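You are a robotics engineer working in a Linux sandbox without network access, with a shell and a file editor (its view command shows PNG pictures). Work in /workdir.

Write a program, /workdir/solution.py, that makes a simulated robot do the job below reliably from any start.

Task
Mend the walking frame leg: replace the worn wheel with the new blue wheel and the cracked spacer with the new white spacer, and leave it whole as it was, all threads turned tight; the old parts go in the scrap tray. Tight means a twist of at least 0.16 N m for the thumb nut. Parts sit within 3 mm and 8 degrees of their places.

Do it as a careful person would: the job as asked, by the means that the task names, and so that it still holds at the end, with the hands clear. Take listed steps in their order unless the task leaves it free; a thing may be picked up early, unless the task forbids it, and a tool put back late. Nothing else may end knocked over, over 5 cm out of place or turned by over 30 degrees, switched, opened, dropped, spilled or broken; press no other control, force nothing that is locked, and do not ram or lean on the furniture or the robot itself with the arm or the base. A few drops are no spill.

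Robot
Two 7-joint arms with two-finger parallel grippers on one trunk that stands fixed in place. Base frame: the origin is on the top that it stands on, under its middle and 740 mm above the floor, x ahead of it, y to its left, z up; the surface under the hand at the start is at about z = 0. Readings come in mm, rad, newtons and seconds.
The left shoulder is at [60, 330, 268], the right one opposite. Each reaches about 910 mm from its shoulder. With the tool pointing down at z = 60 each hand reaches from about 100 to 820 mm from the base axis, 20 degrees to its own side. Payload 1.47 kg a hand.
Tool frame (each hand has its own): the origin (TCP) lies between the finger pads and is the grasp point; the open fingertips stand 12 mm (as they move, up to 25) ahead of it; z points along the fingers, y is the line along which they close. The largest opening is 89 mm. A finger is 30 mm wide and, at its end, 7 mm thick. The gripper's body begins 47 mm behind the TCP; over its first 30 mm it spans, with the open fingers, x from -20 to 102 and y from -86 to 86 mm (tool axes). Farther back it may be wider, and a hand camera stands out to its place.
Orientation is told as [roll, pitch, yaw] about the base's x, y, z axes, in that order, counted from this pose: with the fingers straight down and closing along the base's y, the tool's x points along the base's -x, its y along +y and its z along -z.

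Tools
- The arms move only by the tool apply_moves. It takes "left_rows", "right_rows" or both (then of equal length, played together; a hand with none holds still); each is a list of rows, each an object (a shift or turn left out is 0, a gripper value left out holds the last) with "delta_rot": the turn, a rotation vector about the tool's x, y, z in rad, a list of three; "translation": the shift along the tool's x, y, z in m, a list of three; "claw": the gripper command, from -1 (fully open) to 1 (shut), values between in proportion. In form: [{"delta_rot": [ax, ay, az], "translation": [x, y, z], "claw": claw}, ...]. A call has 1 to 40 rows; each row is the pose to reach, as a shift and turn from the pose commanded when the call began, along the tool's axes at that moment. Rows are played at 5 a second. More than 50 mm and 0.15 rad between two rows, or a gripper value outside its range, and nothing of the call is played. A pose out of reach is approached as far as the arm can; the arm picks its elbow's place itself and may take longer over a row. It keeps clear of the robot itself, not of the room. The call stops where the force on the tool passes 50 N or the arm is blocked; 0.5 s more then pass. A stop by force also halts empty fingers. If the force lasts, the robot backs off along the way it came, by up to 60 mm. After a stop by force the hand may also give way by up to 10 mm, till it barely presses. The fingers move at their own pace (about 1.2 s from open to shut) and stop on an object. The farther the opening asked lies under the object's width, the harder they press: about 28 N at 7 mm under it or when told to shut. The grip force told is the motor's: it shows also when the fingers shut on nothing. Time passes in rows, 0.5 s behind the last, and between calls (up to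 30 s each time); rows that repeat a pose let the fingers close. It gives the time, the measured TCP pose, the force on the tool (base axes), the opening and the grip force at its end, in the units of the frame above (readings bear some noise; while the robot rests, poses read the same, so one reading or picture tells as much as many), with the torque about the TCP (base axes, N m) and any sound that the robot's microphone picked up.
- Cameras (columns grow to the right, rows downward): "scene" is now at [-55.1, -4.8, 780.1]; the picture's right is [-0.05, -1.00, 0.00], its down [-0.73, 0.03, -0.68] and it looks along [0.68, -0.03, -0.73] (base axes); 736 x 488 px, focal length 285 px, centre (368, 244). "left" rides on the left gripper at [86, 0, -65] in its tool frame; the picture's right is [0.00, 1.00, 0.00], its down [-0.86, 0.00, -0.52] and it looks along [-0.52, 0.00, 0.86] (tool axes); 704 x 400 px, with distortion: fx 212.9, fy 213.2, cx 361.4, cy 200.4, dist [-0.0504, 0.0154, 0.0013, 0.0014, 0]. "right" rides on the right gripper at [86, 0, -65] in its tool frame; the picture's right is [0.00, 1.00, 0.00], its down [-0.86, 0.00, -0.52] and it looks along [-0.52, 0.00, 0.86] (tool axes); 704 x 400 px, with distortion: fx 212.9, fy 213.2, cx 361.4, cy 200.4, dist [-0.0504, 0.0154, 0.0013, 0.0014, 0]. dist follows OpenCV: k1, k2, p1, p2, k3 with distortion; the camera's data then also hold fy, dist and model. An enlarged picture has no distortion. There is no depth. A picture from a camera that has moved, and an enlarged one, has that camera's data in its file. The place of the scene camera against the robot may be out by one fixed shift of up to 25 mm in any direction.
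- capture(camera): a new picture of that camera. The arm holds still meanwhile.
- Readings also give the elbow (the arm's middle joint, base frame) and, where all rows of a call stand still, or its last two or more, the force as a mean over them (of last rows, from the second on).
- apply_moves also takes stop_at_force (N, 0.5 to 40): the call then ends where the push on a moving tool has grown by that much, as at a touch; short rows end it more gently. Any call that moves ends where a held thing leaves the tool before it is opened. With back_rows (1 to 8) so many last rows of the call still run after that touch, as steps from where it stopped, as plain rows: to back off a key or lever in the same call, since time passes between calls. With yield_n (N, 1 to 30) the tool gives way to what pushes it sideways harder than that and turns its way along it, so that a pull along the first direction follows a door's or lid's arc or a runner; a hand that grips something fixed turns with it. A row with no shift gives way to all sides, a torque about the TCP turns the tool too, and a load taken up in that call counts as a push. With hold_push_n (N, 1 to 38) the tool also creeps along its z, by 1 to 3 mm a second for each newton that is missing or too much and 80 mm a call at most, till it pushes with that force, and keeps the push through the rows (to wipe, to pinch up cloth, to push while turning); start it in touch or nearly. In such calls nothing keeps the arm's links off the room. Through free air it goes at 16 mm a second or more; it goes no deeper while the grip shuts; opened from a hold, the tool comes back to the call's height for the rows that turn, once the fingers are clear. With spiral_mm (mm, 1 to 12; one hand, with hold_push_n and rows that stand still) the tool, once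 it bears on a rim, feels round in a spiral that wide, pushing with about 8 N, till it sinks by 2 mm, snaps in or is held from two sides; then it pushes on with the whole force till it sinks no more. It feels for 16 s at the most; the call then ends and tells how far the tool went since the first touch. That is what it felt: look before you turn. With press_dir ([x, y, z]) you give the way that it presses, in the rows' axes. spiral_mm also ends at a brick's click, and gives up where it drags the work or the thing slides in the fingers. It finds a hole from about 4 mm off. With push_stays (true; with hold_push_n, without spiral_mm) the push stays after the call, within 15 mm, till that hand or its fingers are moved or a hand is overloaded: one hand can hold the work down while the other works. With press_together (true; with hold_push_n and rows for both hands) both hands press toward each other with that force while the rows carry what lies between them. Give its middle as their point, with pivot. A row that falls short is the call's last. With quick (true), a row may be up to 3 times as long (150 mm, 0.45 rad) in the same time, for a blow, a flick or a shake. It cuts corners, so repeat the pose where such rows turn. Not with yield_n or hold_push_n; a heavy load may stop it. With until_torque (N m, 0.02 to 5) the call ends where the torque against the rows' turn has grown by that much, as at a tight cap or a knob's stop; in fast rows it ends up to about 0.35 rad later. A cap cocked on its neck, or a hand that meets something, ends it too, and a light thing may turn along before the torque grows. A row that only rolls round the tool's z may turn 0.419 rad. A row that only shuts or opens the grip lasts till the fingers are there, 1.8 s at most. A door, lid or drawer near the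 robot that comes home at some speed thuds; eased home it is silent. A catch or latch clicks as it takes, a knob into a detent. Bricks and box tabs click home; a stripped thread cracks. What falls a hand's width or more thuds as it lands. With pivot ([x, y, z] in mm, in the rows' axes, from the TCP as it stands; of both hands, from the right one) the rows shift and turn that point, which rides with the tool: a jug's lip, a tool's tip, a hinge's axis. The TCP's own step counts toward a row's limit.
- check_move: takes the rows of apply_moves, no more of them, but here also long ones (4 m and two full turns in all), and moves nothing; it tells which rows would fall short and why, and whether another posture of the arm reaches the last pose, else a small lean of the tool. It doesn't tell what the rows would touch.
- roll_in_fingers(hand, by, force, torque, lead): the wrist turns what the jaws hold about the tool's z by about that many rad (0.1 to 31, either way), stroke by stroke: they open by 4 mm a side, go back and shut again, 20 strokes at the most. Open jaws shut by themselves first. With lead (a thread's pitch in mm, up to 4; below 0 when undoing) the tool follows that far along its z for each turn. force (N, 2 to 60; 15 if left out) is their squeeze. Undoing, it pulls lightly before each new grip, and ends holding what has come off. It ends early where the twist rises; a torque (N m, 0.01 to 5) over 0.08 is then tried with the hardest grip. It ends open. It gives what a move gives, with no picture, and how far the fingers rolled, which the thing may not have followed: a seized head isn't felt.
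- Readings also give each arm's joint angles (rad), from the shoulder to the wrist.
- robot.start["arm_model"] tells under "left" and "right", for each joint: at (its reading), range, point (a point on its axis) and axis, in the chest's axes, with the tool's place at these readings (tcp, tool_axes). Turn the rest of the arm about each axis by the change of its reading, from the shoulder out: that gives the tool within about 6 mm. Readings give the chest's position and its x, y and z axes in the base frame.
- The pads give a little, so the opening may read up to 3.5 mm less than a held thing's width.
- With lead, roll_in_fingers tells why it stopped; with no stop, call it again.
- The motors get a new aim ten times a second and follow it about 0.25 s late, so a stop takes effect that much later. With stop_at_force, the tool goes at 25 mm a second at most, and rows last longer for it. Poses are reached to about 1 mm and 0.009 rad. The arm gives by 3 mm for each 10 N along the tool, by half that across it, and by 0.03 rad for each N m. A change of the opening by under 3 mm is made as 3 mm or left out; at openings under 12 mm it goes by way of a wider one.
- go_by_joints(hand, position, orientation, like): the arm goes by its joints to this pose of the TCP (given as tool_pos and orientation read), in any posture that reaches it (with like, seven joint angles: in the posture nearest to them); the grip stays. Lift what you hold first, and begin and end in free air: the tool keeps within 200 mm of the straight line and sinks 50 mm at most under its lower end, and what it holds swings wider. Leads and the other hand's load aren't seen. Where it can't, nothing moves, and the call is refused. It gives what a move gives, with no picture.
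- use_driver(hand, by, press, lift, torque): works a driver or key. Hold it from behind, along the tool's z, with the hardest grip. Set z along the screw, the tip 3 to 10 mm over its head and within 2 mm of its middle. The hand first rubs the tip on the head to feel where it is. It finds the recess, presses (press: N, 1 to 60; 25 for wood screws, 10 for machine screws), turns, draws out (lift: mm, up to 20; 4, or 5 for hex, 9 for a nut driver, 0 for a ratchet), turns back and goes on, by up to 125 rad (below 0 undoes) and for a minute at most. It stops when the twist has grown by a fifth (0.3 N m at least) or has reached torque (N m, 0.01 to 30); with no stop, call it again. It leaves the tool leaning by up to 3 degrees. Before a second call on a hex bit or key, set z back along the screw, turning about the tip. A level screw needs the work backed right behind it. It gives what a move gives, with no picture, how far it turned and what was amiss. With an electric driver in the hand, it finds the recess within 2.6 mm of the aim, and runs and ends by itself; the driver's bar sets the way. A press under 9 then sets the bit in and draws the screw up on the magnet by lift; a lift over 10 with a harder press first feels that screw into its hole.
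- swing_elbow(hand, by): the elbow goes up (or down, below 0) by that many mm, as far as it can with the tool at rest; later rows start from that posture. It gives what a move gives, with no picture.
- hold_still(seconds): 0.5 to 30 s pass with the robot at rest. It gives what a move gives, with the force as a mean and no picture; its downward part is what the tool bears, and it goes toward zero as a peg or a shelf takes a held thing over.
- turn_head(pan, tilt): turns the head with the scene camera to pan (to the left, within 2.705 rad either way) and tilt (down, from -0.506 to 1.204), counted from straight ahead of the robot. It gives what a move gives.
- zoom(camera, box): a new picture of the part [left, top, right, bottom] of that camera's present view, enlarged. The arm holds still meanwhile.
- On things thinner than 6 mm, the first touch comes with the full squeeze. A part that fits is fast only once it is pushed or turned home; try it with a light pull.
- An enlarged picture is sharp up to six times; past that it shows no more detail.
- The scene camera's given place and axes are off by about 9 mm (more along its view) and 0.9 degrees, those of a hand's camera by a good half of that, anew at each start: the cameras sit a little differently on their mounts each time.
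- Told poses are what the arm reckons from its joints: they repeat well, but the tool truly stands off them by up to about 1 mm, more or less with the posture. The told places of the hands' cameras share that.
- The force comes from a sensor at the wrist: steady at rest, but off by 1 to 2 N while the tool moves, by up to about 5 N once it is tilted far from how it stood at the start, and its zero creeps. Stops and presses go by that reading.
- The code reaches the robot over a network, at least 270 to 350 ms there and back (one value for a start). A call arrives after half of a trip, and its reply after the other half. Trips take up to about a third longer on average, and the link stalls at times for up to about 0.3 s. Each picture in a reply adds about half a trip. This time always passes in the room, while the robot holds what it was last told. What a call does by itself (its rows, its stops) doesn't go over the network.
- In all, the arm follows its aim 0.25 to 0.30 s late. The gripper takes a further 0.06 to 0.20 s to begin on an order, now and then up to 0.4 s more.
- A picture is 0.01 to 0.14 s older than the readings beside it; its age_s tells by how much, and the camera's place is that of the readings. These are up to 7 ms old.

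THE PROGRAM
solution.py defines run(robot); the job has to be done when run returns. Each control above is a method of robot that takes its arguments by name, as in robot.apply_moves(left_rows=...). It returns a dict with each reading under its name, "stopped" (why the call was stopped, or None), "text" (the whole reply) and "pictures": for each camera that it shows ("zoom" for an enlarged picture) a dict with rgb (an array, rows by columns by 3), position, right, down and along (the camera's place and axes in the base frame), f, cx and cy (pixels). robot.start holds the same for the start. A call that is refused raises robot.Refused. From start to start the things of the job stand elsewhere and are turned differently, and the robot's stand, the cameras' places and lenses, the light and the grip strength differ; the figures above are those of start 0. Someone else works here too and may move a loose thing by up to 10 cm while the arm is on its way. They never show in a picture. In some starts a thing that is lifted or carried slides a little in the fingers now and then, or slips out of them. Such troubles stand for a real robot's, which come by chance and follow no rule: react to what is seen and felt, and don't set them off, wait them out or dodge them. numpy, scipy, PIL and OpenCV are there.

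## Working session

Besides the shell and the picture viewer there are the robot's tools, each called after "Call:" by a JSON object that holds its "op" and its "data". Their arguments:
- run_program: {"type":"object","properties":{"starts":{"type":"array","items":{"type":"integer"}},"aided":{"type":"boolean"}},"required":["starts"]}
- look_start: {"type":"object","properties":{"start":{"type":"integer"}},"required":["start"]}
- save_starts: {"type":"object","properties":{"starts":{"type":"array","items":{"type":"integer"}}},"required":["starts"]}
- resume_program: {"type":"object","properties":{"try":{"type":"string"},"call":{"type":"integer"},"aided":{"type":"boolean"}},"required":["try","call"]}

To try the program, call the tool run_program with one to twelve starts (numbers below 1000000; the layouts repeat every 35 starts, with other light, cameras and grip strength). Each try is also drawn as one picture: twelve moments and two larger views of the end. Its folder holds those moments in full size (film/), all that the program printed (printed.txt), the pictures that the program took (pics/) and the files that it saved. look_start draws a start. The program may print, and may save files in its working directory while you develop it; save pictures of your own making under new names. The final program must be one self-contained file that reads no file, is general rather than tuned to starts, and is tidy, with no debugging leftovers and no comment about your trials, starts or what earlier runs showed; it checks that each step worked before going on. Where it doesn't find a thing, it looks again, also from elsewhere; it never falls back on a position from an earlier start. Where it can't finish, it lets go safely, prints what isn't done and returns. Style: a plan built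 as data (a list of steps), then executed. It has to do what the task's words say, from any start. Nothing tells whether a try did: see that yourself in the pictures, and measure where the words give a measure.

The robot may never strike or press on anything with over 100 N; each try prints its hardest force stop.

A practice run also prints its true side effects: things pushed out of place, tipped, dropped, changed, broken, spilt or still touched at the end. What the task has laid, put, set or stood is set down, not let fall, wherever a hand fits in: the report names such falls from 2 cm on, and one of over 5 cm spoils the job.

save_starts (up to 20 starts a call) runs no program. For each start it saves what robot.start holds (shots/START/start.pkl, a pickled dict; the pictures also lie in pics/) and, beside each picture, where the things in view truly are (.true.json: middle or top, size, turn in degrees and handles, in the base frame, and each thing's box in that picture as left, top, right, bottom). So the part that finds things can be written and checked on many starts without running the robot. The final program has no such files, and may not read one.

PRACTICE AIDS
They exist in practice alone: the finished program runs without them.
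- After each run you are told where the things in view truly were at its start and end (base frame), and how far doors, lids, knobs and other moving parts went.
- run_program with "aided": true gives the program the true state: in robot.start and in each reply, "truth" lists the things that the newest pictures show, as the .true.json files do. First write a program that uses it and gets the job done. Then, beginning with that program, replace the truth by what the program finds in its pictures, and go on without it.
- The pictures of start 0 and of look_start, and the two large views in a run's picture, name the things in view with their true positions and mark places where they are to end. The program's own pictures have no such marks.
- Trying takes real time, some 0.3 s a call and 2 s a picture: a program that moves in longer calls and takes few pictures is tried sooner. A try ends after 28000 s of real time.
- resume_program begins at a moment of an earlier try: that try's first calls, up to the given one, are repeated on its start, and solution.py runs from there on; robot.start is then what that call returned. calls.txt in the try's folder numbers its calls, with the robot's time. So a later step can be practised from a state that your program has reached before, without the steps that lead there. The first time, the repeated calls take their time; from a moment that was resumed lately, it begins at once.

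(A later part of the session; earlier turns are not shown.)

```bash
cd /workdir; for s in 11 13; do echo == $s; grep -n -E "solve_mount|>>|choose_" runs/025_start$s/log.txt | cut -c1-330 | head -16; done; grep -n -A14 "done: unscrew" runs/025_start11/log.txt | cut -c1-170 | tail -13
```

```text
== 11
12:        solve_mount end cap 6 [ 0.95 -3.01  5.12] [-0.31  0.06  0.09] [538.46  -9.43 135.  ] 2.7 ('true', [540.0, -10.0, 144.0], 'tilt', 0)
14:    >> done: look over the bench
22:    >> done: find the blue wheel
33:    >> done: find the white spacer
34:        choose_transfer end cap Transfer(side='right', take=array([538.46,  -9.43, 161.8 ,   0.59,   0.  ]), put=array([613.46,  90.57,  26.8 ,   0.65,   0.  ]), place='bench', spot=array([613.46,  90.57,   0.  ]), cost=np.float64(55.40445430323643))
51:    >> done: pull off the end cap
52:        choose_transfer thumb nut Transfer(side='right', take=array([538.46,  -9.43, 142.3 ,   0.59,   0.  ]), put=array([363.46, 265.57,  26.8 ,   0.5 ,   0.  ]), place='bench', spot=array([363.46, 265.57,   0.  ]), cost=np.float64(42.06756828913067))
69:    >> done: unscrew the thumb nut
70:        choose_transfer steel collar Transfer(side='left', take=array([538.46,  -9.43, 132.8 ,  -0.62,   0.  ]), put=array([688.46, 140.57,  26.8 ,  -0.69,   0.  ]), place='bench', spot=array([688.46, 140.57,   0.  ]), cost=np.float64(67.55946049012633))
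92:    >>   the left camera could not be calibrated
94:        choose_transfer steel collar Transfer(side='left', take=array([538.46,  -9.43, 132.8 ,  -0.62,   0.  ]), put=array([688.46, 140.57,  26.8 ,  -0.69,   0.  ]), place='bench', spot=array([688.46, 140.57,   0.  ]), cost=np.float64(26.640583523446427))
113:    >>   the left camera could not be calibrated
115:        choose_transfer steel collar Transfer(side='left', take=array([538.46,  -9.43, 132.8 ,  -0.62,   0.  ]), put=array([688.46, 140.57,  26.8 ,  -0.69,   0.  ]), place='bench', spot=array([688.46, 140.57,   0.  ]), cost=np.float64(26.640583523446427))
136:    >>   the left camera could not be calibrated
138:        choose_transfer steel collar Transfer(side='left', take=array([538.46,  -9.43, 132.8 ,  -0.62,   0.  ]), put=array([688.46, 140.57,  26.8 ,  -0.69,   0.  ]), place='bench', spot=array([688.46, 140.57,   0.  ]), cost=np.float64(26.640583523446427))
157:    >>   the left camera could not be calibrated
== 13
13:        solve_mount end cap 6 [-4.94  1.62  3.73] [-0.27 -0.41 -0.2 ] [640.81 190.13 135.  ] 2.9 ('true', [640.0, 190.0, 144.0], 'tilt', 0)
15:    >> done: look over the bench
19:    >> done: find the blue wheel
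22:    >> done: find the white spacer
23:        choose_transfer end cap Transfer(side='left', take=array([640.81, 190.13, 161.8 ,  -0.24,   0.  ]), put=array([665.81, 390.13,  26.8 ,  -0.3 ,   0.  ]), place='bench', spot=array([665.81, 390.13,   0.  ]), cost=np.float64(27.150622410359333))
41:    >> done: pull off the end cap
42:        choose_transfer thumb nut Transfer(side='left', take=array([640.81, 190.13, 142.3 ,  -0.24,   0.  ]), put=array([665.81, 490.13,  26.8 ,  -0.14,   0.  ]), place='bench', spot=array([665.81, 490.13,   0.  ]), cost=np.float64(36.408993762505105))
58:    >> done: unscrew the thumb nut
59:        choose_transfer steel collar Transfer(side='left', take=array([640.81, 190.13, 132.8 ,  -0.24,   0.  ]), put=array([565.81, 490.13,  26.8 ,  -0.29,   0.  ]), place='bench', spot=array([565.81, 490.13,   0.  ]), cost=np.float64(52.542215854521345))
71:    >> done: lift off the steel collar
74:        choose_transfer worn wheel Transfer(side='right', take=array([634.66, 188.02, 118.41,   0.33,  -0.52]), put=array([ 752.45, -183.08,   54.41,    1.22,   -0.52]), place='tray', spot=array([ 754.71, -176.98,    4.  ]), cost=np.float64(110.79147299984365))
78:    >>   the right camera could not be calibrated
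80:    >>   the right camera could not be calibrated
82:    >>   the right camera could not be calibrated
84:    >>   the right camera could not be calibrated
86:    >>   the right camera could not be calibrated
71-    #69 t334 r go<park [280.8 107.2 370.2   1.1  -0. ] F [-0.7 -0.3  0. ] Mz 0.01 gap 54.0 q237 [0.05 0.39 0.02] el 4
72-    #70 t337 r unfold<park [ 249.6  -560.3   399.6    -0.88    0.  ] F [-0.2 -0.5 -0.4] Mz 0.02 gap 54.0 q237 [-0.56 -0.02  0.01] el 4
73-    #71 t340 l unfold<call_out [460.4   47.3  370.2   -0.62   0.  ] F [-0.1  0.3 -0.4] Mz 0.01 gap 88.7 q237 [0.06 0.15 0.  ] el 2
74-    #72 t345 l go<travel [361.   263.8  155.8   -0.21  -0.  ] F [-0.2  0.1 -0.4] Mz 0.01 gap 88.7 q237 [-0.47 -0.04  0.02] el 4
75-    #74 t348 l go<travel [355.1  268.4  156.7    1.09   0.  ] F [-0.2  0.  -0.3] Mz 0.0 gap 88.7 q237 [-0.51  0.2   1.2 ] el 29
76-    #76 t351 l go<travel [355.2  268.5   72.1    1.09   0.  ] F [-0.1  0.  -0.4] Mz 0.0 gap 88.7 q237 [-0.27  0.24  1.21] el 18
77-    #78 t354 l go<travel [355.   268.6   71.9   -0.21  -0.  ] F [-0.1  0.  -0.5] Mz 0.0 gap 88.7 q237 [-0.27  0.03 -0.02] el 2
78-    #80 t358 l go<travel [355.   268.4   71.7   -1.51   0.  ] F [ 0.   0.1 -0.3] Mz 0.01 gap 88.7 q237 [-0.27 -0.17 -1.24] el 12
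79-    #82 t360 l go<travel [354.4  268.4  157.5   -1.51  -0.  ] F [ 0.  -0.1 -0.1] Mz 0.0 gap 88.7 q237 [-0.5  -0.15 -1.24] el 21
80-    #84 t363 l go<travel [495.2 146.  156.6  -0.4  -0. ] F [-0.2  0.  -0.3] Mz 0.01 gap 88.7 q237 [0.09 0.05 0.  ] el 1
81-    #86 t367 l go<travel [494.1 145.9 157.3   0.9  -0. ] F [ 0.   0.2 -0.2] Mz 0.0 gap 88.7 q237 [0.09 0.01 1.31] el 0
82-    #88 t369 l go<travel [495.  146.2  72.    0.9  -0. ] F [-0.2  0.  -0.3] Mz 0.01 gap 88.7 q237 [0.25 0.01 1.3 ] el 0
83-    #90 t374 l go<travel [493.5 145.8  72.2  -0.4   0. ] F [-0.2  0.2  0.1] Mz 0.01 gap 88.7 q237 [0.25 0.13 0.04] el 9
```

```bash
cd /workdir && grep -n -B3 -A400 "slipped" runs/025_start4/log.txt | grep -v -E "^[0-9]+-    #" | cut -c1-260 | head -50
```

```text
96:    >>   the steel collar slipped out of the fingers
100-        find_on_axle #108 steel collar 0.09 [538.21  -9.44 144.44] None
101-        find_part #109 steel collar [688. 116.   0.] 135 [(0.35, [689.6, 110.4, 12.0], 0), (0.35, [578.1, 114.8, 12.0], 0)] ('true', [690.0, 109.0, 11.0], 'tilt', 90)
102-        find_part #110 steel collar [539.  -9.  89.] 62.5 [(0.5, [493.6, -60.5, 101.0], 0), (0.5, [493.6, -70.6, 101.0], 0)] None
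103-        find_part #111 steel collar [572. 254.  21.] 62.5 [(0.57, [533.2, 216.0, 33.0], 0), (0.56, [515.4, 256.2, 33.0], 0)] None
104-        choose_righting steel collar Transfer(side='left', take=array([524.09, 206.41,  51.97,  -2.33,   0.52]), put=array([691.48, 130.24,  26.26,  -1.73,  -0.78]), place='bench', spot=array([689.16, 115.67,   0.  ]), cost=np.float64(166.48372145699315))
107-        find_part #114 steel collar [533. 216.  21.] 20 [(0.16, [533.3, 204.2, 33.0], 0), (0.1, [534.1, 217.7, 25.5], 1)] None
108-        find_part #115 steel collar [533. 216.  21.] 80 [] ('true', [690.0, 109.0, 11.0], 'tilt', 90)
109-    >>   the steel collar is not as it was
114-        find_on_axle #120 steel collar 0.14 [540.34  -9.23 142.  ] None
115-        find_part #121 steel collar [533. 216.   0.] 135 [(0.49, [505.7, 253.9, 12.0], 0), (0.48, [508.3, 235.8, 12.0], 0)] ('true', [690.0, 109.0, 11.0], 'tilt', 90)
116-        find_part #122 steel collar [539.  -9.  89.] 62.5 [(0.48, [494.7, -62.2, 101.0], 0), (0.48, [494.7, -69.1, 101.0], 0)] None
117-        find_part #123 steel collar [572. 254.  21.] 62.5 [(0.55, [520.7, 235.9, 33.0], 0), (0.52, [570.3, 311.6, 33.0], 0)] None
118-        choose_righting steel collar Transfer(side='right', take=array([509.46, 231.27,  51.49,   3.53,   0.26]), put=array([735.92,  29.02,  27.04,   1.3 ,  -0.9 ]), place='bench', spot=array([739.16,  40.67,   0.  ]), cost=np.float64(227.47438146283204))
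124-        find_part #129 steel collar [521. 236.  21.] 20 [] None
125-        find_part #130 steel collar [521. 236.  21.] 80 [(0.46, [511.6, 277.4, 33.0], 0), (0.43, [556.1, 312.4, 33.0], 0)] ('true', [690.0, 109.0, 11.0], 'tilt', 90)
126-        find_part #131 steel collar [514. 279.  19.] 20 [(0.45, [516.3, 282.1, 30.7], 0), (0.43, [511.2, 277.6, 30.7], 0)] None
127-        find_part #132 steel collar [519. 285.  15.] 20 [(0.43, [518.8, 284.6, 27.2], 0), (0.42, [507.7, 286.6, 27.2], 0)] None
128-        find_part #133 steel collar [526. 291.   0.] 20 [(0.45, [523.8, 302.0, 12.0], 0)] None
129-        find_part #134 steel collar [524. 302.   0.] 20 [(0.46, [521.6, 299.7, 12.0], 0), (0.31, [513.3, 292.1, 12.0], 0)] None
130-    >>   the steel collar is not as it was
133-    >> done: lift off the steel collar
135-        find_tray (array([ 687.88, -217.74,    0.  ]), np.float64(80.7512392512504)) {'name': 'scrap tray', 'centre': [687.0, -218.0, 13.0], 'size': [230.0, 160.0, 26.0], 'yaw': 81.0, 'tilt': 0, 'foot_top_z': [0.0, 26.0]}
136-        choose_transfer worn wheel Transfer(side='right', take=array([539.16,  -9.33, 114.3 ,   0.59,   0.  ]), put=array([ 693.03, -186.16,   50.3 ,    0.42,    0.  ]), place='tray', spot=array([ 693.03, -186.16,    4.  ]), cost=np.float64(22.354770883165
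147-        find_part #149 worn wheel [ 693. -186.    4.] 20 [(0.65, [693.3, -184.9, 23.0], 1), (0.12, [675.6, -170.6, 23.0], 1)] ('true', [694.0, -186.0, 23.0], 'tilt', 0)
148-    >> done: put the worn wheel in the scrap tray
150-        find_tray (array([ 688.25, -218.22,    0.  ]), np.float64(80.21409131831525)) {'name': 'scrap tray', 'centre': [687.0, -218.0, 13.0], 'size': [230.0, 160.0, 26.0], 'yaw': 81.0, 'tilt': 0, 'foot_top_z': [0.0, 26.0]}
151-        choose_transfer cracked spacer Transfer(side='right', take=array([537.75,  -2.99,  82.91,   1.79,   0.52]), put=array([ 676.75, -285.75,   34.91,   -1.72,    0.52]), place='tray', spot=array([ 677.71, -279.32,    4.  ]), cost=np.float64(49.82851640
163-        find_part #163 cracked spacer [ 678. -279.    4.] 20 [(0.67, [678.0, -279.5, 12.0], 1), (0.35, [673.7, -284.9, 16.0], 0)] ('true', [679.0, -279.0, 12.0], 'tilt', 0)
164-    >> done: put the cracked spacer in the scrap tray
165-        choose_transfer white spacer Transfer(side='right', take=array([527.69,  71.05,  30.91,   2.5 ,   0.52]), put=array([534.42,  -4.89,  82.91,   2.39,   0.52]), place='axle', spot=array([539.16,  -9.33,  52.  ]), cost=np.float64(58.93366195873976))
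168-        find_part #166 white spacer [533.  67.   0.] 20 [(0.68, [531.7, 68.5, 8.0], 1), (0.33, [525.2, 69.1, 12.0], 0)] ('true', [534.0, 67.0, 8.0], 'tilt', 0)
174-        find_held #172 white spacer 0.54 [ 8.65  0.   29.24] was [ 8.89  0.   29.79] ('true', [541.0, -11.0, 175.0], 'tilt', 0)
183-        find_on_axle #181 white spacer 0.51 [539.46  -9.01  50.88] ('true', [540.0, -10.0, 60.0], 'tilt', 0)
184-    >> done: fit the white spacer
185-        choose_transfer blue wheel Transfer(side='right', take=array([573.16, 241.49,  49.54,   1.65,  -0.78]), put=array([539.41, -22.14, 117.54,   1.59,  -0.78]), place='axle', spot=array([539.16,  -9.33,  68.  ]), cost=np.float64(46.863392845328654))
187-        find_part #183 blue wheel [572. 254.   0.] 20 [(0.57, [571.8, 254.7, 19.0], 1), (0.14, [595.3, 229.2, 19.0], 1)] ('true', [573.0, 255.0, 19.0], 'tilt', 0)
197-        find_held #193 blue wheel 0.56 [-33.84  -0.    49.89] was [-34.36  -0.    48.67] ('true', [539.0, -8.0, 186.0], 'tilt', 1)
204-        find_on_axle #200 blue wheel 0.54 [538.49  -9.51  67.75] ('true', [540.0, -10.0, 87.0], 'tilt', 0)
205-    >> done: fit the blue wheel
206-        choose_righting steel collar Transfer(side='left', take=array([530.63, 290.2 ,  30.97,  -0.81,   0.52]), put=array([759.22, 179.57,  26.26,  -1.23,  -0.78]), place='bench', spot=array([764.16, 165.67,   0.  ]), cost=np.float64(146.4239544418936))
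211-        find_part #205 steel collar [522. 300.   0.] 20 [(0.07, [522.0, 319.9, 12.0], 0), (0.06, [501.7, 311.2, 4.5], 1)] None
212-        find_part #206 steel collar [522. 300.   0.] 80 [(0.11, [442.5, 330.7, 12.0], 0), (0.1, [439.9, 305.7, 12.0], 0)] None
213-    >>   the steel collar is not as it was
218-        find_on_axle #211 steel collar 0.0 [539.55  -9.3  107.81] None
219-        find_part #212 steel collar [522. 300.   0.] 135 [(0.22, [498.3, 370.1, 12.0], 0), (0.21, [386.0, 168.4, 12.0], 0)] None
220-        find_part #213 steel collar [ 693. -185.   25.] 62.5 [(0.38, [630.3, -164.2, 37.0], 0), (0.32, [727.3, -130.0, 37.0], 0)] None
221-        find_part #214 steel collar [539.  -9.  89.] 62.5 [] None
222-        find_part #215 steel collar [541. -89.  13.] 117.0 [(0.59, [423.5, -151.9, 25.0], 0), (0.52, [491.0, 26.7, 25.0], 0)] ('true', [690.0, 109.0, 11.0], 'tilt', 90)
223-        choose_righting steel collar Transfer(side='left', take=array([ 431.44, -153.13,   40.  ,   -0.15,    0.  ]), put=array([759.51, 173.41,  22.9 ,  -1.03,  -1.05]), place='bench', spot=array([764.16, 165.67,   0.  ]), cost=np.float64(119.734442339028
```

```bash
cd /workdir && ls && wc -l src/*.py && cat src/a_geometry.py
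```

```text
build.py
dev
m.png
m2.png
m3.png
mont.py
pics
runs
shots
solution.py
src
start0
t.py
t2.py
tab.py
  410 src/a_geometry.py
  142 src/b_choice.py
   83 src/c_picture.py
  193 src/d1_vision.py
   97 src/d2_scene.py
  172 src/e_arm.py
  451 src/f_job.py
 1548 total
"""Mend the walking frame leg: swap its worn wheel and cracked spacer for new ones.

Lengths are in mm, angles in rad and forces in N, all in the robot's base frame.
A hand's pose is (x, y, z, heading, tilt): the place of the TCP, the direction in which
the hand's camera stands out, and the hand's lean toward that side.  The pads stay
upright in every such pose, so each of them can take an upright round part.
"""
import itertools
from dataclasses import dataclass, field

import cv2
import numpy as np
from scipy.optimize import least_squares, minimize
from scipy.spatial.transform import Rotation

UP = np.array([0.0, 0.0, 1.0])


class Trouble(Exception):
    """Something did not work out; the step may be tried again."""


def unit(v):
    return v / np.maximum(np.linalg.norm(v, axis=-1, keepdims=True), 1e-9)


def dot(a, b):
    return np.sum(a * b, axis=-1)


def level(angle):
    """The level unit vector that points along this angle."""
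    return np.stack([np.cos(angle), np.sin(angle), np.zeros_like(angle, dtype=float)], axis=-1)


def wrapped(angle):
    return (angle + np.pi) % (2 * np.pi) - np.pi


def at_height(point, z):
    return np.array([point[0], point[1], z], float)


# ---------------------------------------------------------------- the things of the job

@dataclass(frozen=True)
class Kind:
    """A round part; heights count from its underside."""
    colour: str
    outline: tuple      # (radius, height) corners of its side, from the bottom up
    seat: float         # height of its underside when it sits on the axle
    grip_from: float    # how far down its side the fingertips may go
    axle_tilts: tuple   # leans of the hand with which it can come off or go on the axle
    bore: tuple = (4.3, 4.3)    # radius of the hole's mouth below and on top

    @property
    def height(self):
        return self.outline[-1][1]

    @property
    def radius(self):
        return max(r for r, _ in self.outline)

    @property
    def width(self):
        """Its width where the fingers take it."""
        return 2 * max(r for r, z in self.outline if z > self.grip_from + 5)

    def under_middle(self, upness):
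        """How far it reaches below its middle when its axis has this upward share."""
        return abs(upness) * self.height / 2 + np.sqrt(max(1 - upness ** 2, 0)) * self.radius


WHEEL_OUTLINE = ((62.5, 7), (62.5, 19), (52, 24), (47, 24), (15, 19), (15, 38))
SPACER_OUTLINE = ((12, 0), (12, 16))
ANY_TILT = (0.0, -0.26, 0.26, -0.52, 0.52, -0.78)
PAST_THE_AXLE = (0.52,)     # an upright hand would meet the axle's tip with its palm
KINDS = {
    "end cap": Kind("red", ((9, 0), (9, 13.5), (4.9, 18)), 135, 1.5, (0.0,), (4.3, 0)),
    "thumb nut": Kind("black", ((15.8, 0), (15.8, 16)), 115.5, 1.5, (0.0,)),
    "steel collar": Kind("steel", ((12, 0), (12, 9)), 106, 1.5, (0.0,)),
    "worn wheel": Kind("grey", WHEEL_OUTLINE, 68, 21, ANY_TILT),
    "blue wheel": Kind("blue", WHEEL_OUTLINE, 68, 21, ANY_TILT),
    "cracked spacer": Kind("yellow", SPACER_OUTLINE, 52, 1.5, PAST_THE_AXLE),
    "white spacer": Kind("white", SPACER_OUTLINE, 52, 1.5, PAST_THE_AXLE),
}
NEW_PARTS, FASTENERS = ("blue wheel", "white spacer"), ("end cap", "thumb nut")
AXLE_TOP, AXLE_RADIUS = 145.0, 4.0
THREAD_PITCH, THREAD_START = 1.25, 123.5
TRAY_HALF, TRAY_WALL, TRAY_FLOOR = (115.0, 80.0), 26.0, 4.0
# The leaflet is a wedge: half its width, and the (depth, height) corners of its side.
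LEAFLET_HALF, LEAFLET_SIDE = 210.0, ((96.5, 0.0), (-56.5, 265.0), (-96.5, 0.0))
# Base plate, clamps and tube of the leg: from and to (counted from the axle), half width, height.
LEG_BLOCKS = ((-37, 197, 47, 13), (72, 168, 37, 58), (-30, 272, 14, 49))


@dataclass
class Part:
    name: str
    place: str                  # "axle", "bench", "tray", "hand", or "perch": on top of something else
    base: np.ndarray = None     # the middle of its underside; None while it is not found
    axis: np.ndarray = field(default_factory=UP.copy)
    fast: bool = False          # screwed or pressed home
    lost_at: np.ndarray = None  # where to begin looking for it

    @property
    def kind(self):
        return KINDS[self.name]

    @property
    def middle(self):
        return self.base + self.axis * self.kind.height / 2

    @property
    def upright(self):
        return self.axis[2] > 0.9

    def lose(self, point):
        self.place, self.base, self.axis, self.lost_at = "bench", None, UP.copy(), at_height(point, 0)


# ---------------------------------------------------------------- room: distances to solids

def block(middle, angle, half, height):
    along, across = level(angle), level(angle + np.pi / 2)

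    def distance(points):
        d = points - at_height(middle, 0)
        out = np.stack([abs(d @ along) - half[0], abs(d @ across) - half[1], d[..., 2] - height], axis=-1)
        return np.linalg.norm(np.maximum(out, 0), axis=-1) + np.minimum(out.max(axis=-1), 0)
    return distance


def post(base, radius, height):
    def distance(points):
        d = points - base
        side = np.hypot(d[..., 0], d[..., 1]) - radius
        end = abs(d[..., 2] - height / 2) - height / 2
        return np.hypot(np.maximum(side, 0), np.maximum(end, 0)) + np.minimum(np.maximum(side, end), 0)
    return distance


def wedge(middle, axes, spare):
    """The leaflet; the columns of axes are its depth, width and height directions."""
    corners = np.array(LEAFLET_SIDE)
    edges = np.roll(corners, -1, axis=0) - corners

    def distance(points):
        d = (points - middle) @ axes
        to = d[..., None, ::2] - corners
        share = np.clip(dot(to, edges) / dot(edges, edges), 0, 1)
        side = np.linalg.norm(to - share[..., None] * edges, axis=-1).min(axis=-1)
        inside = (edges[:, 0] * to[..., 1] > edges[:, 1] * to[..., 0]).all(axis=-1)
        side, end = np.where(inside, -side, side), abs(d[..., 1]) - LEAFLET_HALF
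        outside = np.hypot(np.maximum(side, 0), np.maximum(end, 0))
        return outside + np.minimum(np.maximum(side, end), 0) - spare
    return distance


class World:
    """What is known of the bench."""

    def __init__(self):
        self.parts = {name: Part(name, "bench" if name in NEW_PARTS else "axle", fast=name in FASTENERS)
                      for name in KINDS}
        self.axle = None            # the axle's foot on the bench top
        self.leg_angle = None       # direction from the axle along the leg
        self.tray = None            # middle, angle of its long side
        self.leaflet = None         # middle of its foot, axes
        self.bare_spots = None      # points on the bench top, and how far it is bare all round each

    def set_axle(self, point):
        self.axle = at_height(point, 0)
        for part in self.parts.values():
            if part.place == "axle":
                part.base = at_height(point, part.kind.seat)

    def solids(self):
        """(name, distance function) of all that a hand has to keep clear of."""
        found = [("axle", post(self.axle, AXLE_RADIUS + 2, AXLE_TOP))]
        for start, end, half, height in LEG_BLOCKS:
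            middle = self.axle + level(self.leg_angle) * (start + end) / 2
            found.append(("leg", block(middle, self.leg_angle, ((end - start) / 2, half), height)))
        if self.leaflet is not None:
            found.append(("leaflet", wedge(*self.leaflet, spare=10)))
        if self.tray is not None:
            middle, angle = self.tray
            for turn in range(4):
                out, length = TRAY_HALF[turn % 2], TRAY_HALF[1 - turn % 2]
                side = angle + turn * np.pi / 2
                found.append(("tray", block(middle + level(side) * (out - 2), side, (3, length), TRAY_WALL)))
        for part in self.parts.values():
            if part.place != "hand" and part.base is not None:
                kind = part.kind
                name = "axle" if part.place == "axle" else part.name
                if part.upright:
                    found.append((name, post(part.base, kind.width / 2, kind.height)))
                    found.append((name, post(part.base, kind.radius, min(kind.height, 25))))
                else:
                    reach = np.hypot(kind.radius, kind.height / 2)
                    found.append((name, post(at_height(part.middle, 0), reach, part.middle[2] + kind.radius)))
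        return found

    def in_tray(self, points):
        return block(*self.tray, TRAY_HALF, np.inf)(points) < 0

    def floor_under(self, point):
        start, end, half, plate_top = LEG_BLOCKS[0]
        along, across = (point - self.axle) @ level(self.leg_angle + np.array([0, np.pi / 2])).T
        if start < along < end and abs(across) < half:
            return plate_top
        return TRAY_FLOOR if self.in_tray(point) else 0.0

    def hides(self, part, point, eye):
        """Whether another thing takes up this point or stands between it and the eye."""
        sight = point + np.outer(np.arange(0, 400, 5), unit(eye - point))
        return any(distance(sight).min() < 0 for name, distance in self.solids()
                   if name not in (part.name, "tray", "leg"))

    def patches(self, near, perches):
        """(point, reach) of level patches that cover the bench, the nearest first, and what a part may fall on."""
        grid = [self.axle + (x, y, 0) for x in (-240, 0, 240) for y in range(-480, 481, 240)]
        patches = [(point, 135) for point in (near, *sorted(grid, key=lambda point: np.linalg.norm(point - near)))]
        if perches:
            along = level(self.leg_angle)
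            patches[1:1] = [(self.axle + along * (start + end) / 2 + UP * height, (end - start) / 2)
                            for start, end, _, height in LEG_BLOCKS[:2]]
            patches[1:1] = [(part.base + UP * 21, part.kind.radius) for part in self.parts.values()
                            if part.kind.radius > 30 and part.place != "hand" and part.base is not None]
        return patches


# ---------------------------------------------------------------- the arm's shape and reach

SHOULDER = np.array([60.0, 330.0, 268.0])
UPPER_ARM, FOREARM = (293.0, 52.5), (342.5, 77.5)       # length along the link, offset of the elbow
WRIST_BACK, WRIST_OFFSET = 247.0, 76.0
MAX_STRETCH, MAX_TWIST, MIN_BEND = 640.0, 2.75, 0.35
TIP_DEPTH, PAD_HALF = 25.3, 15.0                        # fingertips ahead of the TCP when nearly shut
OPEN_BY = 22.0                                          # opening beyond a part's width


def tool_axes(poses):
    """The tool's x, y and z axes as columns."""
    heading, tilt = poses[..., 3], poses[..., 4, None]
    out = level(heading)
    return np.stack([out * np.cos(tilt) - UP * np.sin(tilt), level(heading - np.pi / 2),
                     -out * np.sin(tilt) - UP * np.cos(tilt)], axis=-1)


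def raised(poses, by):
    return poses + np.array([0, 0, by, 0, 0])


def downward(tilt):
    """Straight down, in the frame of a tool with this lean."""
    return np.array([np.sin(tilt), 0, np.cos(tilt)])


def grip_offset(kind, tilt):
    """Where the middle of an upright part's underside lies in the tool frame when it is held."""
    toward_low_corner = 7.0 * np.clip(tilt / 0.3, -1, 1)
    below = kind.grip_from + (PAD_HALF - abs(toward_low_corner)) * abs(np.sin(tilt))
    return np.array([toward_low_corner + below * np.sin(tilt), 0, TIP_DEPTH + below * np.cos(tilt)])


def pose_for(point, offset, heading, tilt):
    """The pose(s) in which the tool-frame offset lies at the point."""
    poses = np.zeros(np.shape(heading) + (5,))
    poses[..., 3], poses[..., 4] = heading, tilt
    poses[..., :3] = point - tool_axes(poses) @ offset
    return poses


def finger_balls(gap):
    """(x, y, z, radius) of balls that cover the fingers, in the tool frame."""
    return np.array([(x, side * (gap / 2 + radius - 2), z, radius) for side in (-1, 1) for x in (-9, 0, 9)
                     for z, radius in ((19, 6), (5, 8), (-12, 10))])


def body_balls(gap):
    knuckles = [(0, side * (gap / 2 + 21), z, 20) for side in (-1, 1) for z in (-35, -60)]
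    palm = [(0, y, -67, 20) for y in (-30, 0, 30)]
    shaft = [(0, 0, -115, 48), (0, 0, -160, 46), (0, 0, -205, 46), (0, 0, -WRIST_BACK, 50)]
    camera = [(86, 0, -68, 30), (60, 0, -105, 22)]
    return np.array(knuckles + palm + shaft + camera, float)


def load_balls(kind, offset, axis):
    """Balls that cover a held part whose underside and axis are given in the tool frame."""
    if kind.radius < 30:
        return np.array([[*(offset + axis * kind.height / 2), np.hypot(kind.radius, kind.height / 2)]])
    one = unit(np.cross(axis, [0, 1, 0]))
    two = np.cross(axis, one)
    return np.array([[*(offset + 12 * axis + (kind.radius - 12) * (np.cos(a) * one + np.sin(a) * two)), 13]
                     for a in np.arange(16) * np.pi / 8])


class Reach:
    """What one arm can do with its elbow up."""

    def __init__(self, sign):
        self.sign = sign
        self.shoulder = SHOULDER * [1, sign, 1]

    def outward(self, points):
        d = points[..., :2] - self.shoulder[:2]
        return np.arctan2(d[..., 1], d[..., 0])

    def posture(self, poses):
        """Stretch, wrist twist and wrist bend, the elbow, and balls that cover the links."""
        axes = tool_axes(poses)
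        x, z = axes[..., 0], axes[..., 2]
        upper, fore = np.hypot(*UPPER_ARM), np.hypot(*FOREARM)
        flange = poses[:, :3] - WRIST_BACK * z
        along = unit(flange - self.shoulder)
        for _ in range(6):
            offset = unit(along - dot(along, z)[:, None] * z)
            wrist = flange - WRIST_OFFSET * offset
            span = wrist - self.shoulder
            stretch, flat = np.linalg.norm(span, axis=-1), unit(span * [1, 1, 0])
            lean = np.arctan2(dot(span, flat), span[:, 2])

            def corner(near, far):
                return np.arccos(np.clip((near ** 2 + stretch ** 2 - far ** 2) / (2 * near * stretch), -1, 1))

            def leaning(angle):
                return flat * np.sin(angle)[:, None] + UP * np.cos(angle)[:, None]
            along = leaning(lean + corner(fore, upper) + np.arctan2(*FOREARM[::-1]))
        elbow = self.shoulder + upper * leaning(lean - corner(upper, fore))
        upward = leaning(lean - corner(upper, fore) - np.arctan2(*UPPER_ARM[::-1]))
        aside = np.cross(UP, flat)
        middles = ([wrist - along * back for back in (0, 70, 140, 210)]
                   + [elbow + aside * shift for shift in (-40, 0, 40)]
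                   + [self.shoulder + upward * out for out in (130, 190, 250)])
        radii = np.array([62, 55, 52, 55, 55, 55, 55, 62, 60, 58])
        twist = np.arctan2(-dot(np.cross(offset, x), z), dot(offset, x))
        bend = np.arccos(np.clip(dot(along, z), -1, 1))
        return stretch, twist, bend, elbow, np.stack(middles, axis=1), radii

    def margins(self, poses, solids, gap, load=None, touching=()):
        """For each pose: how far it is from the arm's limits and from the nearest solid.

        Both are in mm and below 0 where the pose won't do.  Fingers and load may meet
        the solids named in touching, and the rest of the hand may come closer to them.
        """
        stretch, twist, bend, _, links, link_radii = self.posture(poses)
        turned = np.maximum(abs(twist), abs(poses[:, 3] - self.outward(poses)) - 0.3)
        out = np.linalg.norm(poses[:, :2] - self.shoulder[:2], axis=-1)
        limits = np.min([MAX_STRETCH - stretch, 100 * (MAX_TWIST - turned), 100 * (bend - MIN_BEND), out - 230], axis=0)
        room = np.full(len(poses), 60.0)
        good = limits > -60
        tips = finger_balls(gap) if load is None else np.vstack([finger_balls(gap), load])
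        balls = np.vstack([tips, body_balls(gap)])
        points = poses[good, None, :3] + np.einsum("nij,kj->nki", tool_axes(poses[good]), balls[:, :3])
        points = np.concatenate([points, links[good]], axis=1)
        radii = np.concatenate([balls[:, 3], link_radii])
        radii[:len(tips)] += 2
        radii[len(tips):] += 5
        least = (points[:, len(tips):, 2] - radii[len(tips):]).min(axis=1) * 4
        for name, distance in solids:
            first, worth = (len(tips), 3) if name in touching else (0, 1)
            least = np.minimum(least, worth * (distance(points[:, first:]) - radii[first:]).min(axis=1))
        room[good] = np.minimum(least, 60)
        return limits, room

    def best_heading(self, point, offset, tilt, lift, solids, gap, load=None, touching=(), near=None, only=None):
        """(cost, pose) of the best way to bring the offset straight down to the point, or None."""
        turns = np.linspace(-2.8, 2.8, 29) if only is None else wrapped(only - self.outward(point) + np.array([0.0]))
        headings = self.outward(point) + turns
        poses = pose_for(point, offset, headings, tilt)
        column = np.concatenate([raised(poses, lift * share) for share in (0, 0.5, 1)])
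        limits, room = (m.reshape(3, -1).min(axis=0) for m in self.margins(column, solids, gap, load, touching))
        cost = np.maximum(0, 45 - limits) + 1.5 * np.maximum(0, 25 - room)
        cost += 3 * abs(headings - (self.outward(point) if near is None else near))
        cost[(limits < 0) | (room < 0)] = np.inf
        best = np.argmin(cost)
        return (cost[best], poses[best]) if np.isfinite(cost[best]) else None

    def route(self, start, goal, solids, gap, load=None, touching=()):
        """Way points from start to goal through free air: the lowest roomy way that is found."""
        ends = self.margins(np.array([start, goal]), solids, gap, load, touching)
        low = min(start[2], goal[2])
        ways = [[start, goal]]
        for z in low + np.array([0, 30, 60, 100, 140, 180, 230, 280, 330]):
            ways.append([start, raised(start, max(0, z - start[2])), raised(goal, max(0, z - goal[2])), goal])
        chance = np.random.default_rng(0)
        inward = -np.append(level(self.outward((start + goal) / 2)), [0, 0])
        for size in np.linspace(0.3, 1.3, 250):
            middle = [start + share * (goal - start) + size * inward * chance.uniform(0, 150)
                      + size * chance.uniform([-90, -90, 0, -0.8, 0], [90, 90, 220, 0.8, 0])
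                      for share in np.sort(chance.choice([0, 0, 0.5, 1, 1], 2))]
            ways.append([start, *middle, goal])
        for want, tried in ((20, ways[:10]), (10, ways), (0, ways)):
            least_limit = min(want / 2, ends[0].min() - (1 if ends[0].min() > 0 else 20))
            least_room = min(want, ends[1].min() - 1)
            for way in tried:
                limits, room = self.margins(between(way, 12, 0.1), solids, gap, load, touching)
                if limits.min() >= least_limit and room.min() >= least_room:
                    return way
        raise Trouble("no free way for the arm")


def between(way, step, turn):
    """Poses along the way points, at most step and turn apart."""
    poses = []
    for a, b in zip(way, way[1:]):
        count = int(np.ceil(max(np.linalg.norm((b - a)[:3]) / step, np.linalg.norm((b - a)[3:]) / turn, 0.1)))
        poses.extend(a + (b - a) * (i + 1) / count for i in range(count))
    return np.array(poses)
```

```bash
cd /workdir && cat src/b_choice.py src/c_picture.py
```

```text
# ---------------------------------------------------------------- choosing hand, grip and place

@dataclass
class Transfer:
    """One carry: the hand, its poses at both ends, and where the part is left."""
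    side: str
    take: np.ndarray
    put: np.ndarray
    place: str
    spot: np.ndarray
    cost: float


REACH = {"left": Reach(1), "right": Reach(-1)}
HOVER = 48.0


def lift_from(place, spot):
    """How far a part rises from its spot until it, and the empty fingers, are in free air."""
    return AXLE_TOP + 22 - spot[2] if place == "axle" else HOVER


def spots_for(world, part, place):
    """(cost, point) of the spots at this place that could take the part, best first."""
    kind = part.kind
    if place == "axle":
        return [(0.0, at_height(world.axle, kind.seat))]
    if place == "tray":
        middle, angle = world.tray
        offsets = ([(u, 0) for u in (-32, 32)] if kind.radius > 30
                   else itertools.product((-80, -62, 62, 80), (-35, 0, 35)))
        return [(0.0, at_height(middle + u * level(angle) + v * level(angle + np.pi / 2), TRAY_FLOOR))
                for u, v in offsets]
    spots, bare = world.bare_spots
    spots = spots[(bare > kind.radius + 15) & ~world.in_tray(spots)]
    room = np.min([distance(spots + 10 * UP) for name, distance in world.solids() if name != part.name], axis=0)
    room -= kind.radius
    cost = 0.12 * np.linalg.norm(spots - world.axle, axis=1) + 0.8 * np.maximum(0, 70 - room)
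    return [(cost[i], spots[i]) for i in np.argsort(cost) if room[i] > 32]


def station(world, side, part, place, spot, tilt, near=None):
    """(cost, pose) for taking or leaving the upright part at a spot with this lean, or None."""
    kind = part.kind
    if place == "axle" and tilt not in kind.axle_tilts:
        return None
    offset = grip_offset(kind, tilt)
    if offset[2] - TIP_DEPTH > kind.height - 3:
        return None
    solids = [solid for solid in world.solids() if solid[0] != part.name]
    load = load_balls(kind, offset, -downward(tilt)) if place == "tray" else None
    touching = ("axle", "leg") if place == "axle" else ()
    return REACH[side].best_heading(spot, offset, tilt, lift_from(place, spot), solids,
                                    kind.width + OPEN_BY, load, touching, near)


def best_put(world, side, part, place, tilt, near=None, tries=10, onward=None):
    """(cost, pose, spot) for leaving the part; onward(spot) gives the cost of what follows from there."""
    best = None
    for spot_cost, spot in spots_for(world, part, place):
        found = station(world, side, part, place, spot, tilt, near)
        later = 0.0 if found is None or onward is None else onward(spot)
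        if found is None or later is None:
            continue
        if best is None or spot_cost + found[0] + later < best[0]:
            best = (spot_cost + found[0] + later, found[1], spot)
        tries -= 1
        if tries == 0:
            break
    return best


def choose_transfer(world, part, place, side_costs):
    """The best carry toward the place: straight there, or to a spot on the bench to take it anew."""
    grips = list(itertools.product(REACH, ANY_TILT))

    def grip_cost(side, tilt):
        return side_costs[side] + 45 * abs(tilt)

    takes = {grip: found for grip in grips
             if (found := station(world, grip[0], part, part.place, part.base, grip[1]))}
    options = []
    for (side, tilt), (cost, pose) in takes.items():
        if put := best_put(world, side, part, place, tilt, pose[3]):
            options.append(Transfer(side, pose, put[1], place, put[2], cost + put[0] + grip_cost(side, tilt)))
    if place != "bench" and takes and min((option.cost for option in options), default=np.inf) > 95:
        ends = {grip: put[0] + grip_cost(*grip) for grip in grips
                if (put := best_put(world, grip[0], part, place, grip[1]))}
        if ends:
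            last_side, last_tilt = last = min(ends, key=ends.get)

            def onward(spot):
                again = station(world, last_side, part, "bench", spot, last_tilt)
                return again and again[0] + ends[last]
            for side, tilt in sorted(takes, key=lambda grip: takes[grip][0] + grip_cost(*grip))[:3]:
                cost, pose = takes[side, tilt]
                if put := best_put(world, side, part, "bench", tilt, pose[3], 25, onward):
                    options.append(Transfer(side, pose, put[1], "bench", put[2],
                                            cost + put[0] + grip_cost(side, tilt) + 10))
    if not options:
        raise Trouble(f"no hand can bring the {part.name} to the {place}")
    return min(options, key=lambda option: option.cost)


# Leans of the hand for taking a part that has fallen over and for leaving it, nearly upright, to settle.
RIGHTING_TILTS = ((0.26, -0.9), (0.0, -1.05), (0.52, -0.78), (-0.78, 0.52), (-0.52, 0.52), (0.0, 0.0))


def righting_grip(part, upness, take_tilt, put_tilt):
    """Where in the tool frame the fallen part's middle should lie so that the fingertips stay off the bench."""
    middles = np.array([(x, 0, z) for x in range(-8, 9) for z in range(12, 24)], float)

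    def fingers_below(tilt, part_upness):
        corner = PAD_HALF * abs(np.sin(tilt)) + TIP_DEPTH * np.cos(tilt)
        return corner - middles @ downward(tilt) - part.kind.under_middle(part_upness)
    cost = np.maximum(fingers_below(put_tilt, upness), 0) + 0.6 * middles[:, 2] + 0.2 * abs(middles[:, 0])
    return middles[np.argmin(cost + 10 * np.maximum(fingers_below(take_tilt, part.axis[2]) + 1.2, 0))]


def choose_righting(world, part, side_costs):
    """The best carry that stands a fallen part up on the bench, or at least brings it into the open."""
    kind, options = part.kind, []
    solids = [solid for solid in world.solids() if solid[0] != part.name]
    bearing = np.arctan2(part.axis[1], part.axis[0])
    headings = (bearing, bearing + np.pi) if abs(part.axis[2]) < 0.9 else (None,)
    spots = [spot for _, spot in spots_for(world, part, "bench")[:60:4]]
    for (side, reach), (take_tilt, put_tilt), heading in itertools.product(REACH.items(), RIGHTING_TILTS, headings):
        axis = part.axis @ tool_axes(np.array([0, 0, 0, heading or 0.0, take_tilt]))
        upness = -axis @ downward(put_tilt)
        upness = abs(upness) if kind.bore[1] else upness
        grip = righting_grip(part, upness, take_tilt, put_tilt)
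        take = reach.best_heading(part.middle, grip, take_tilt, HOVER, solids, kind.width + OPEN_BY, only=heading)
        for spot in spots if take and upness >= part.axis[2] - 0.01 else ():
            if put := reach.best_heading(spot + UP * (kind.height / 2 + 4), grip, put_tilt, HOVER, solids,
                                         kind.width + OPEN_BY, near=take[1][3]):
                cost = take[0] + put[0] + side_costs[side] + 300 * (1 - upness) + 4 * grip[2]
                options.append(Transfer(side, take[1], put[1], "bench", spot, cost))
    if not options:
        raise Trouble(f"no hand can take the fallen {part.name}")
    return min(options, key=lambda option: option.cost)


# ---------------------------------------------------------------- pictures

class Picture:
    """A picture with its camera; mount holds the camera's shift and turn from its told place."""

    def __init__(self, data, mount=np.zeros(6)):
        self.data, self.rgb = data, data["rgb"]
        told = np.array([data["right"], data["down"], data["along"]], float).T
        self.eye = data["position"] + told @ mount[:3]
        self.axes = told @ Rotation.from_rotvec(mount[3:]).as_matrix()
        self.focal = np.array([data["f"], data.get("fy", data["f"])], float)
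        self.centre = np.array([data["cx"], data["cy"]], float)
        self.dist = data.get("dist", np.zeros(5))
        self.size = np.array(self.rgb.shape[1::-1])

    def project(self, points):
        d = (points - self.eye) @ self.axes
        x, y = np.moveaxis(np.clip(d[..., :2] / np.maximum(d[..., 2:], 1e-3), -2.5, 2.5), -1, 0)
        k1, k2, p1, p2, _ = self.dist
        r2 = x * x + y * y
        grow = 1 + k1 * r2 + k2 * r2 * r2
        bent = [x * grow + 2 * p1 * x * y + p2 * (r2 + 2 * x * x), y * grow + p1 * (r2 + 2 * y * y) + 2 * p2 * x * y]
        return np.stack(bent, axis=-1) * self.focal + self.centre

    def shows(self, pixels):
        return ((pixels >= 0) & (pixels <= self.size - 1)).all(axis=-1)

    def on_level(self, pixels, z):
        """The points at height z that an undistorted picture shows at these pixels."""
        flat = (pixels - self.centre) / self.focal
        rays = np.concatenate([flat, np.ones_like(flat[..., :1])], axis=-1) @ self.axes.T
        return self.eye + rays * ((z - self.eye[2]) / np.minimum(rays[..., 2], -1e-3))[..., None]

    def scale_at(self, point):
        """Pixels per mm."""
        return self.focal[0] / max((point - self.eye) @ self.axes[:, 2], 1.0)

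    def box_round(self, point, reach):
        """The box of this picture's shape that shows all within reach of the point."""
        half = np.clip(reach * self.scale_at(point) / self.size[1], 1 / 12, 0.49) * self.size
        middle = np.clip(self.project(point), half, self.size - half)
        return [int(v) for v in np.concatenate([middle - half, middle + half])]


def sample(image, pixels):
    return cv2.remap(image, pixels.astype(np.float32), None, cv2.INTER_LINEAR)


def tones(rgb):
    """Warmth, greenness and brightness of colours, as logs of ratios."""
    red, green, blue = np.moveaxis(np.log(rgb.astype(np.float32) + 8), -1, 0)
    return np.stack([red - blue, green - (red + blue) / 2, (red + green + blue) / 3], axis=-1)


def filled(picture, outlines):
    """The mask of what lies within the convex hulls of these sets of pixels."""
    mask = np.zeros(picture.rgb.shape[:2], np.uint8)
    for pixels in outlines:
        cv2.fillConvexPoly(mask, cv2.convexHull(np.int32(pixels * 16)), 1, shift=4)
    return mask > 0


class Camera:
    """Takes enlarged pictures; its view tells what it would show as it stands."""

    def __init__(self, robot, name):
        self.robot, self.name, self.mount = robot, name, np.zeros(6)
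        self.view_data = robot.start["pictures"][name]

    @property
    def view(self):
        return Picture(self.view_data, self.mount)

    def faces(self, point):
        view = self.view
        return view.shows(view.project(point)) and unit(view.eye - point)[2] > 0.45

    def picture(self, point, reach):
        """An enlarged picture of all within reach of the point."""
        reply = self.robot.zoom(camera=self.name, box=self.view.box_round(point, reach))
        return Picture(reply["pictures"]["zoom"], self.mount)
```

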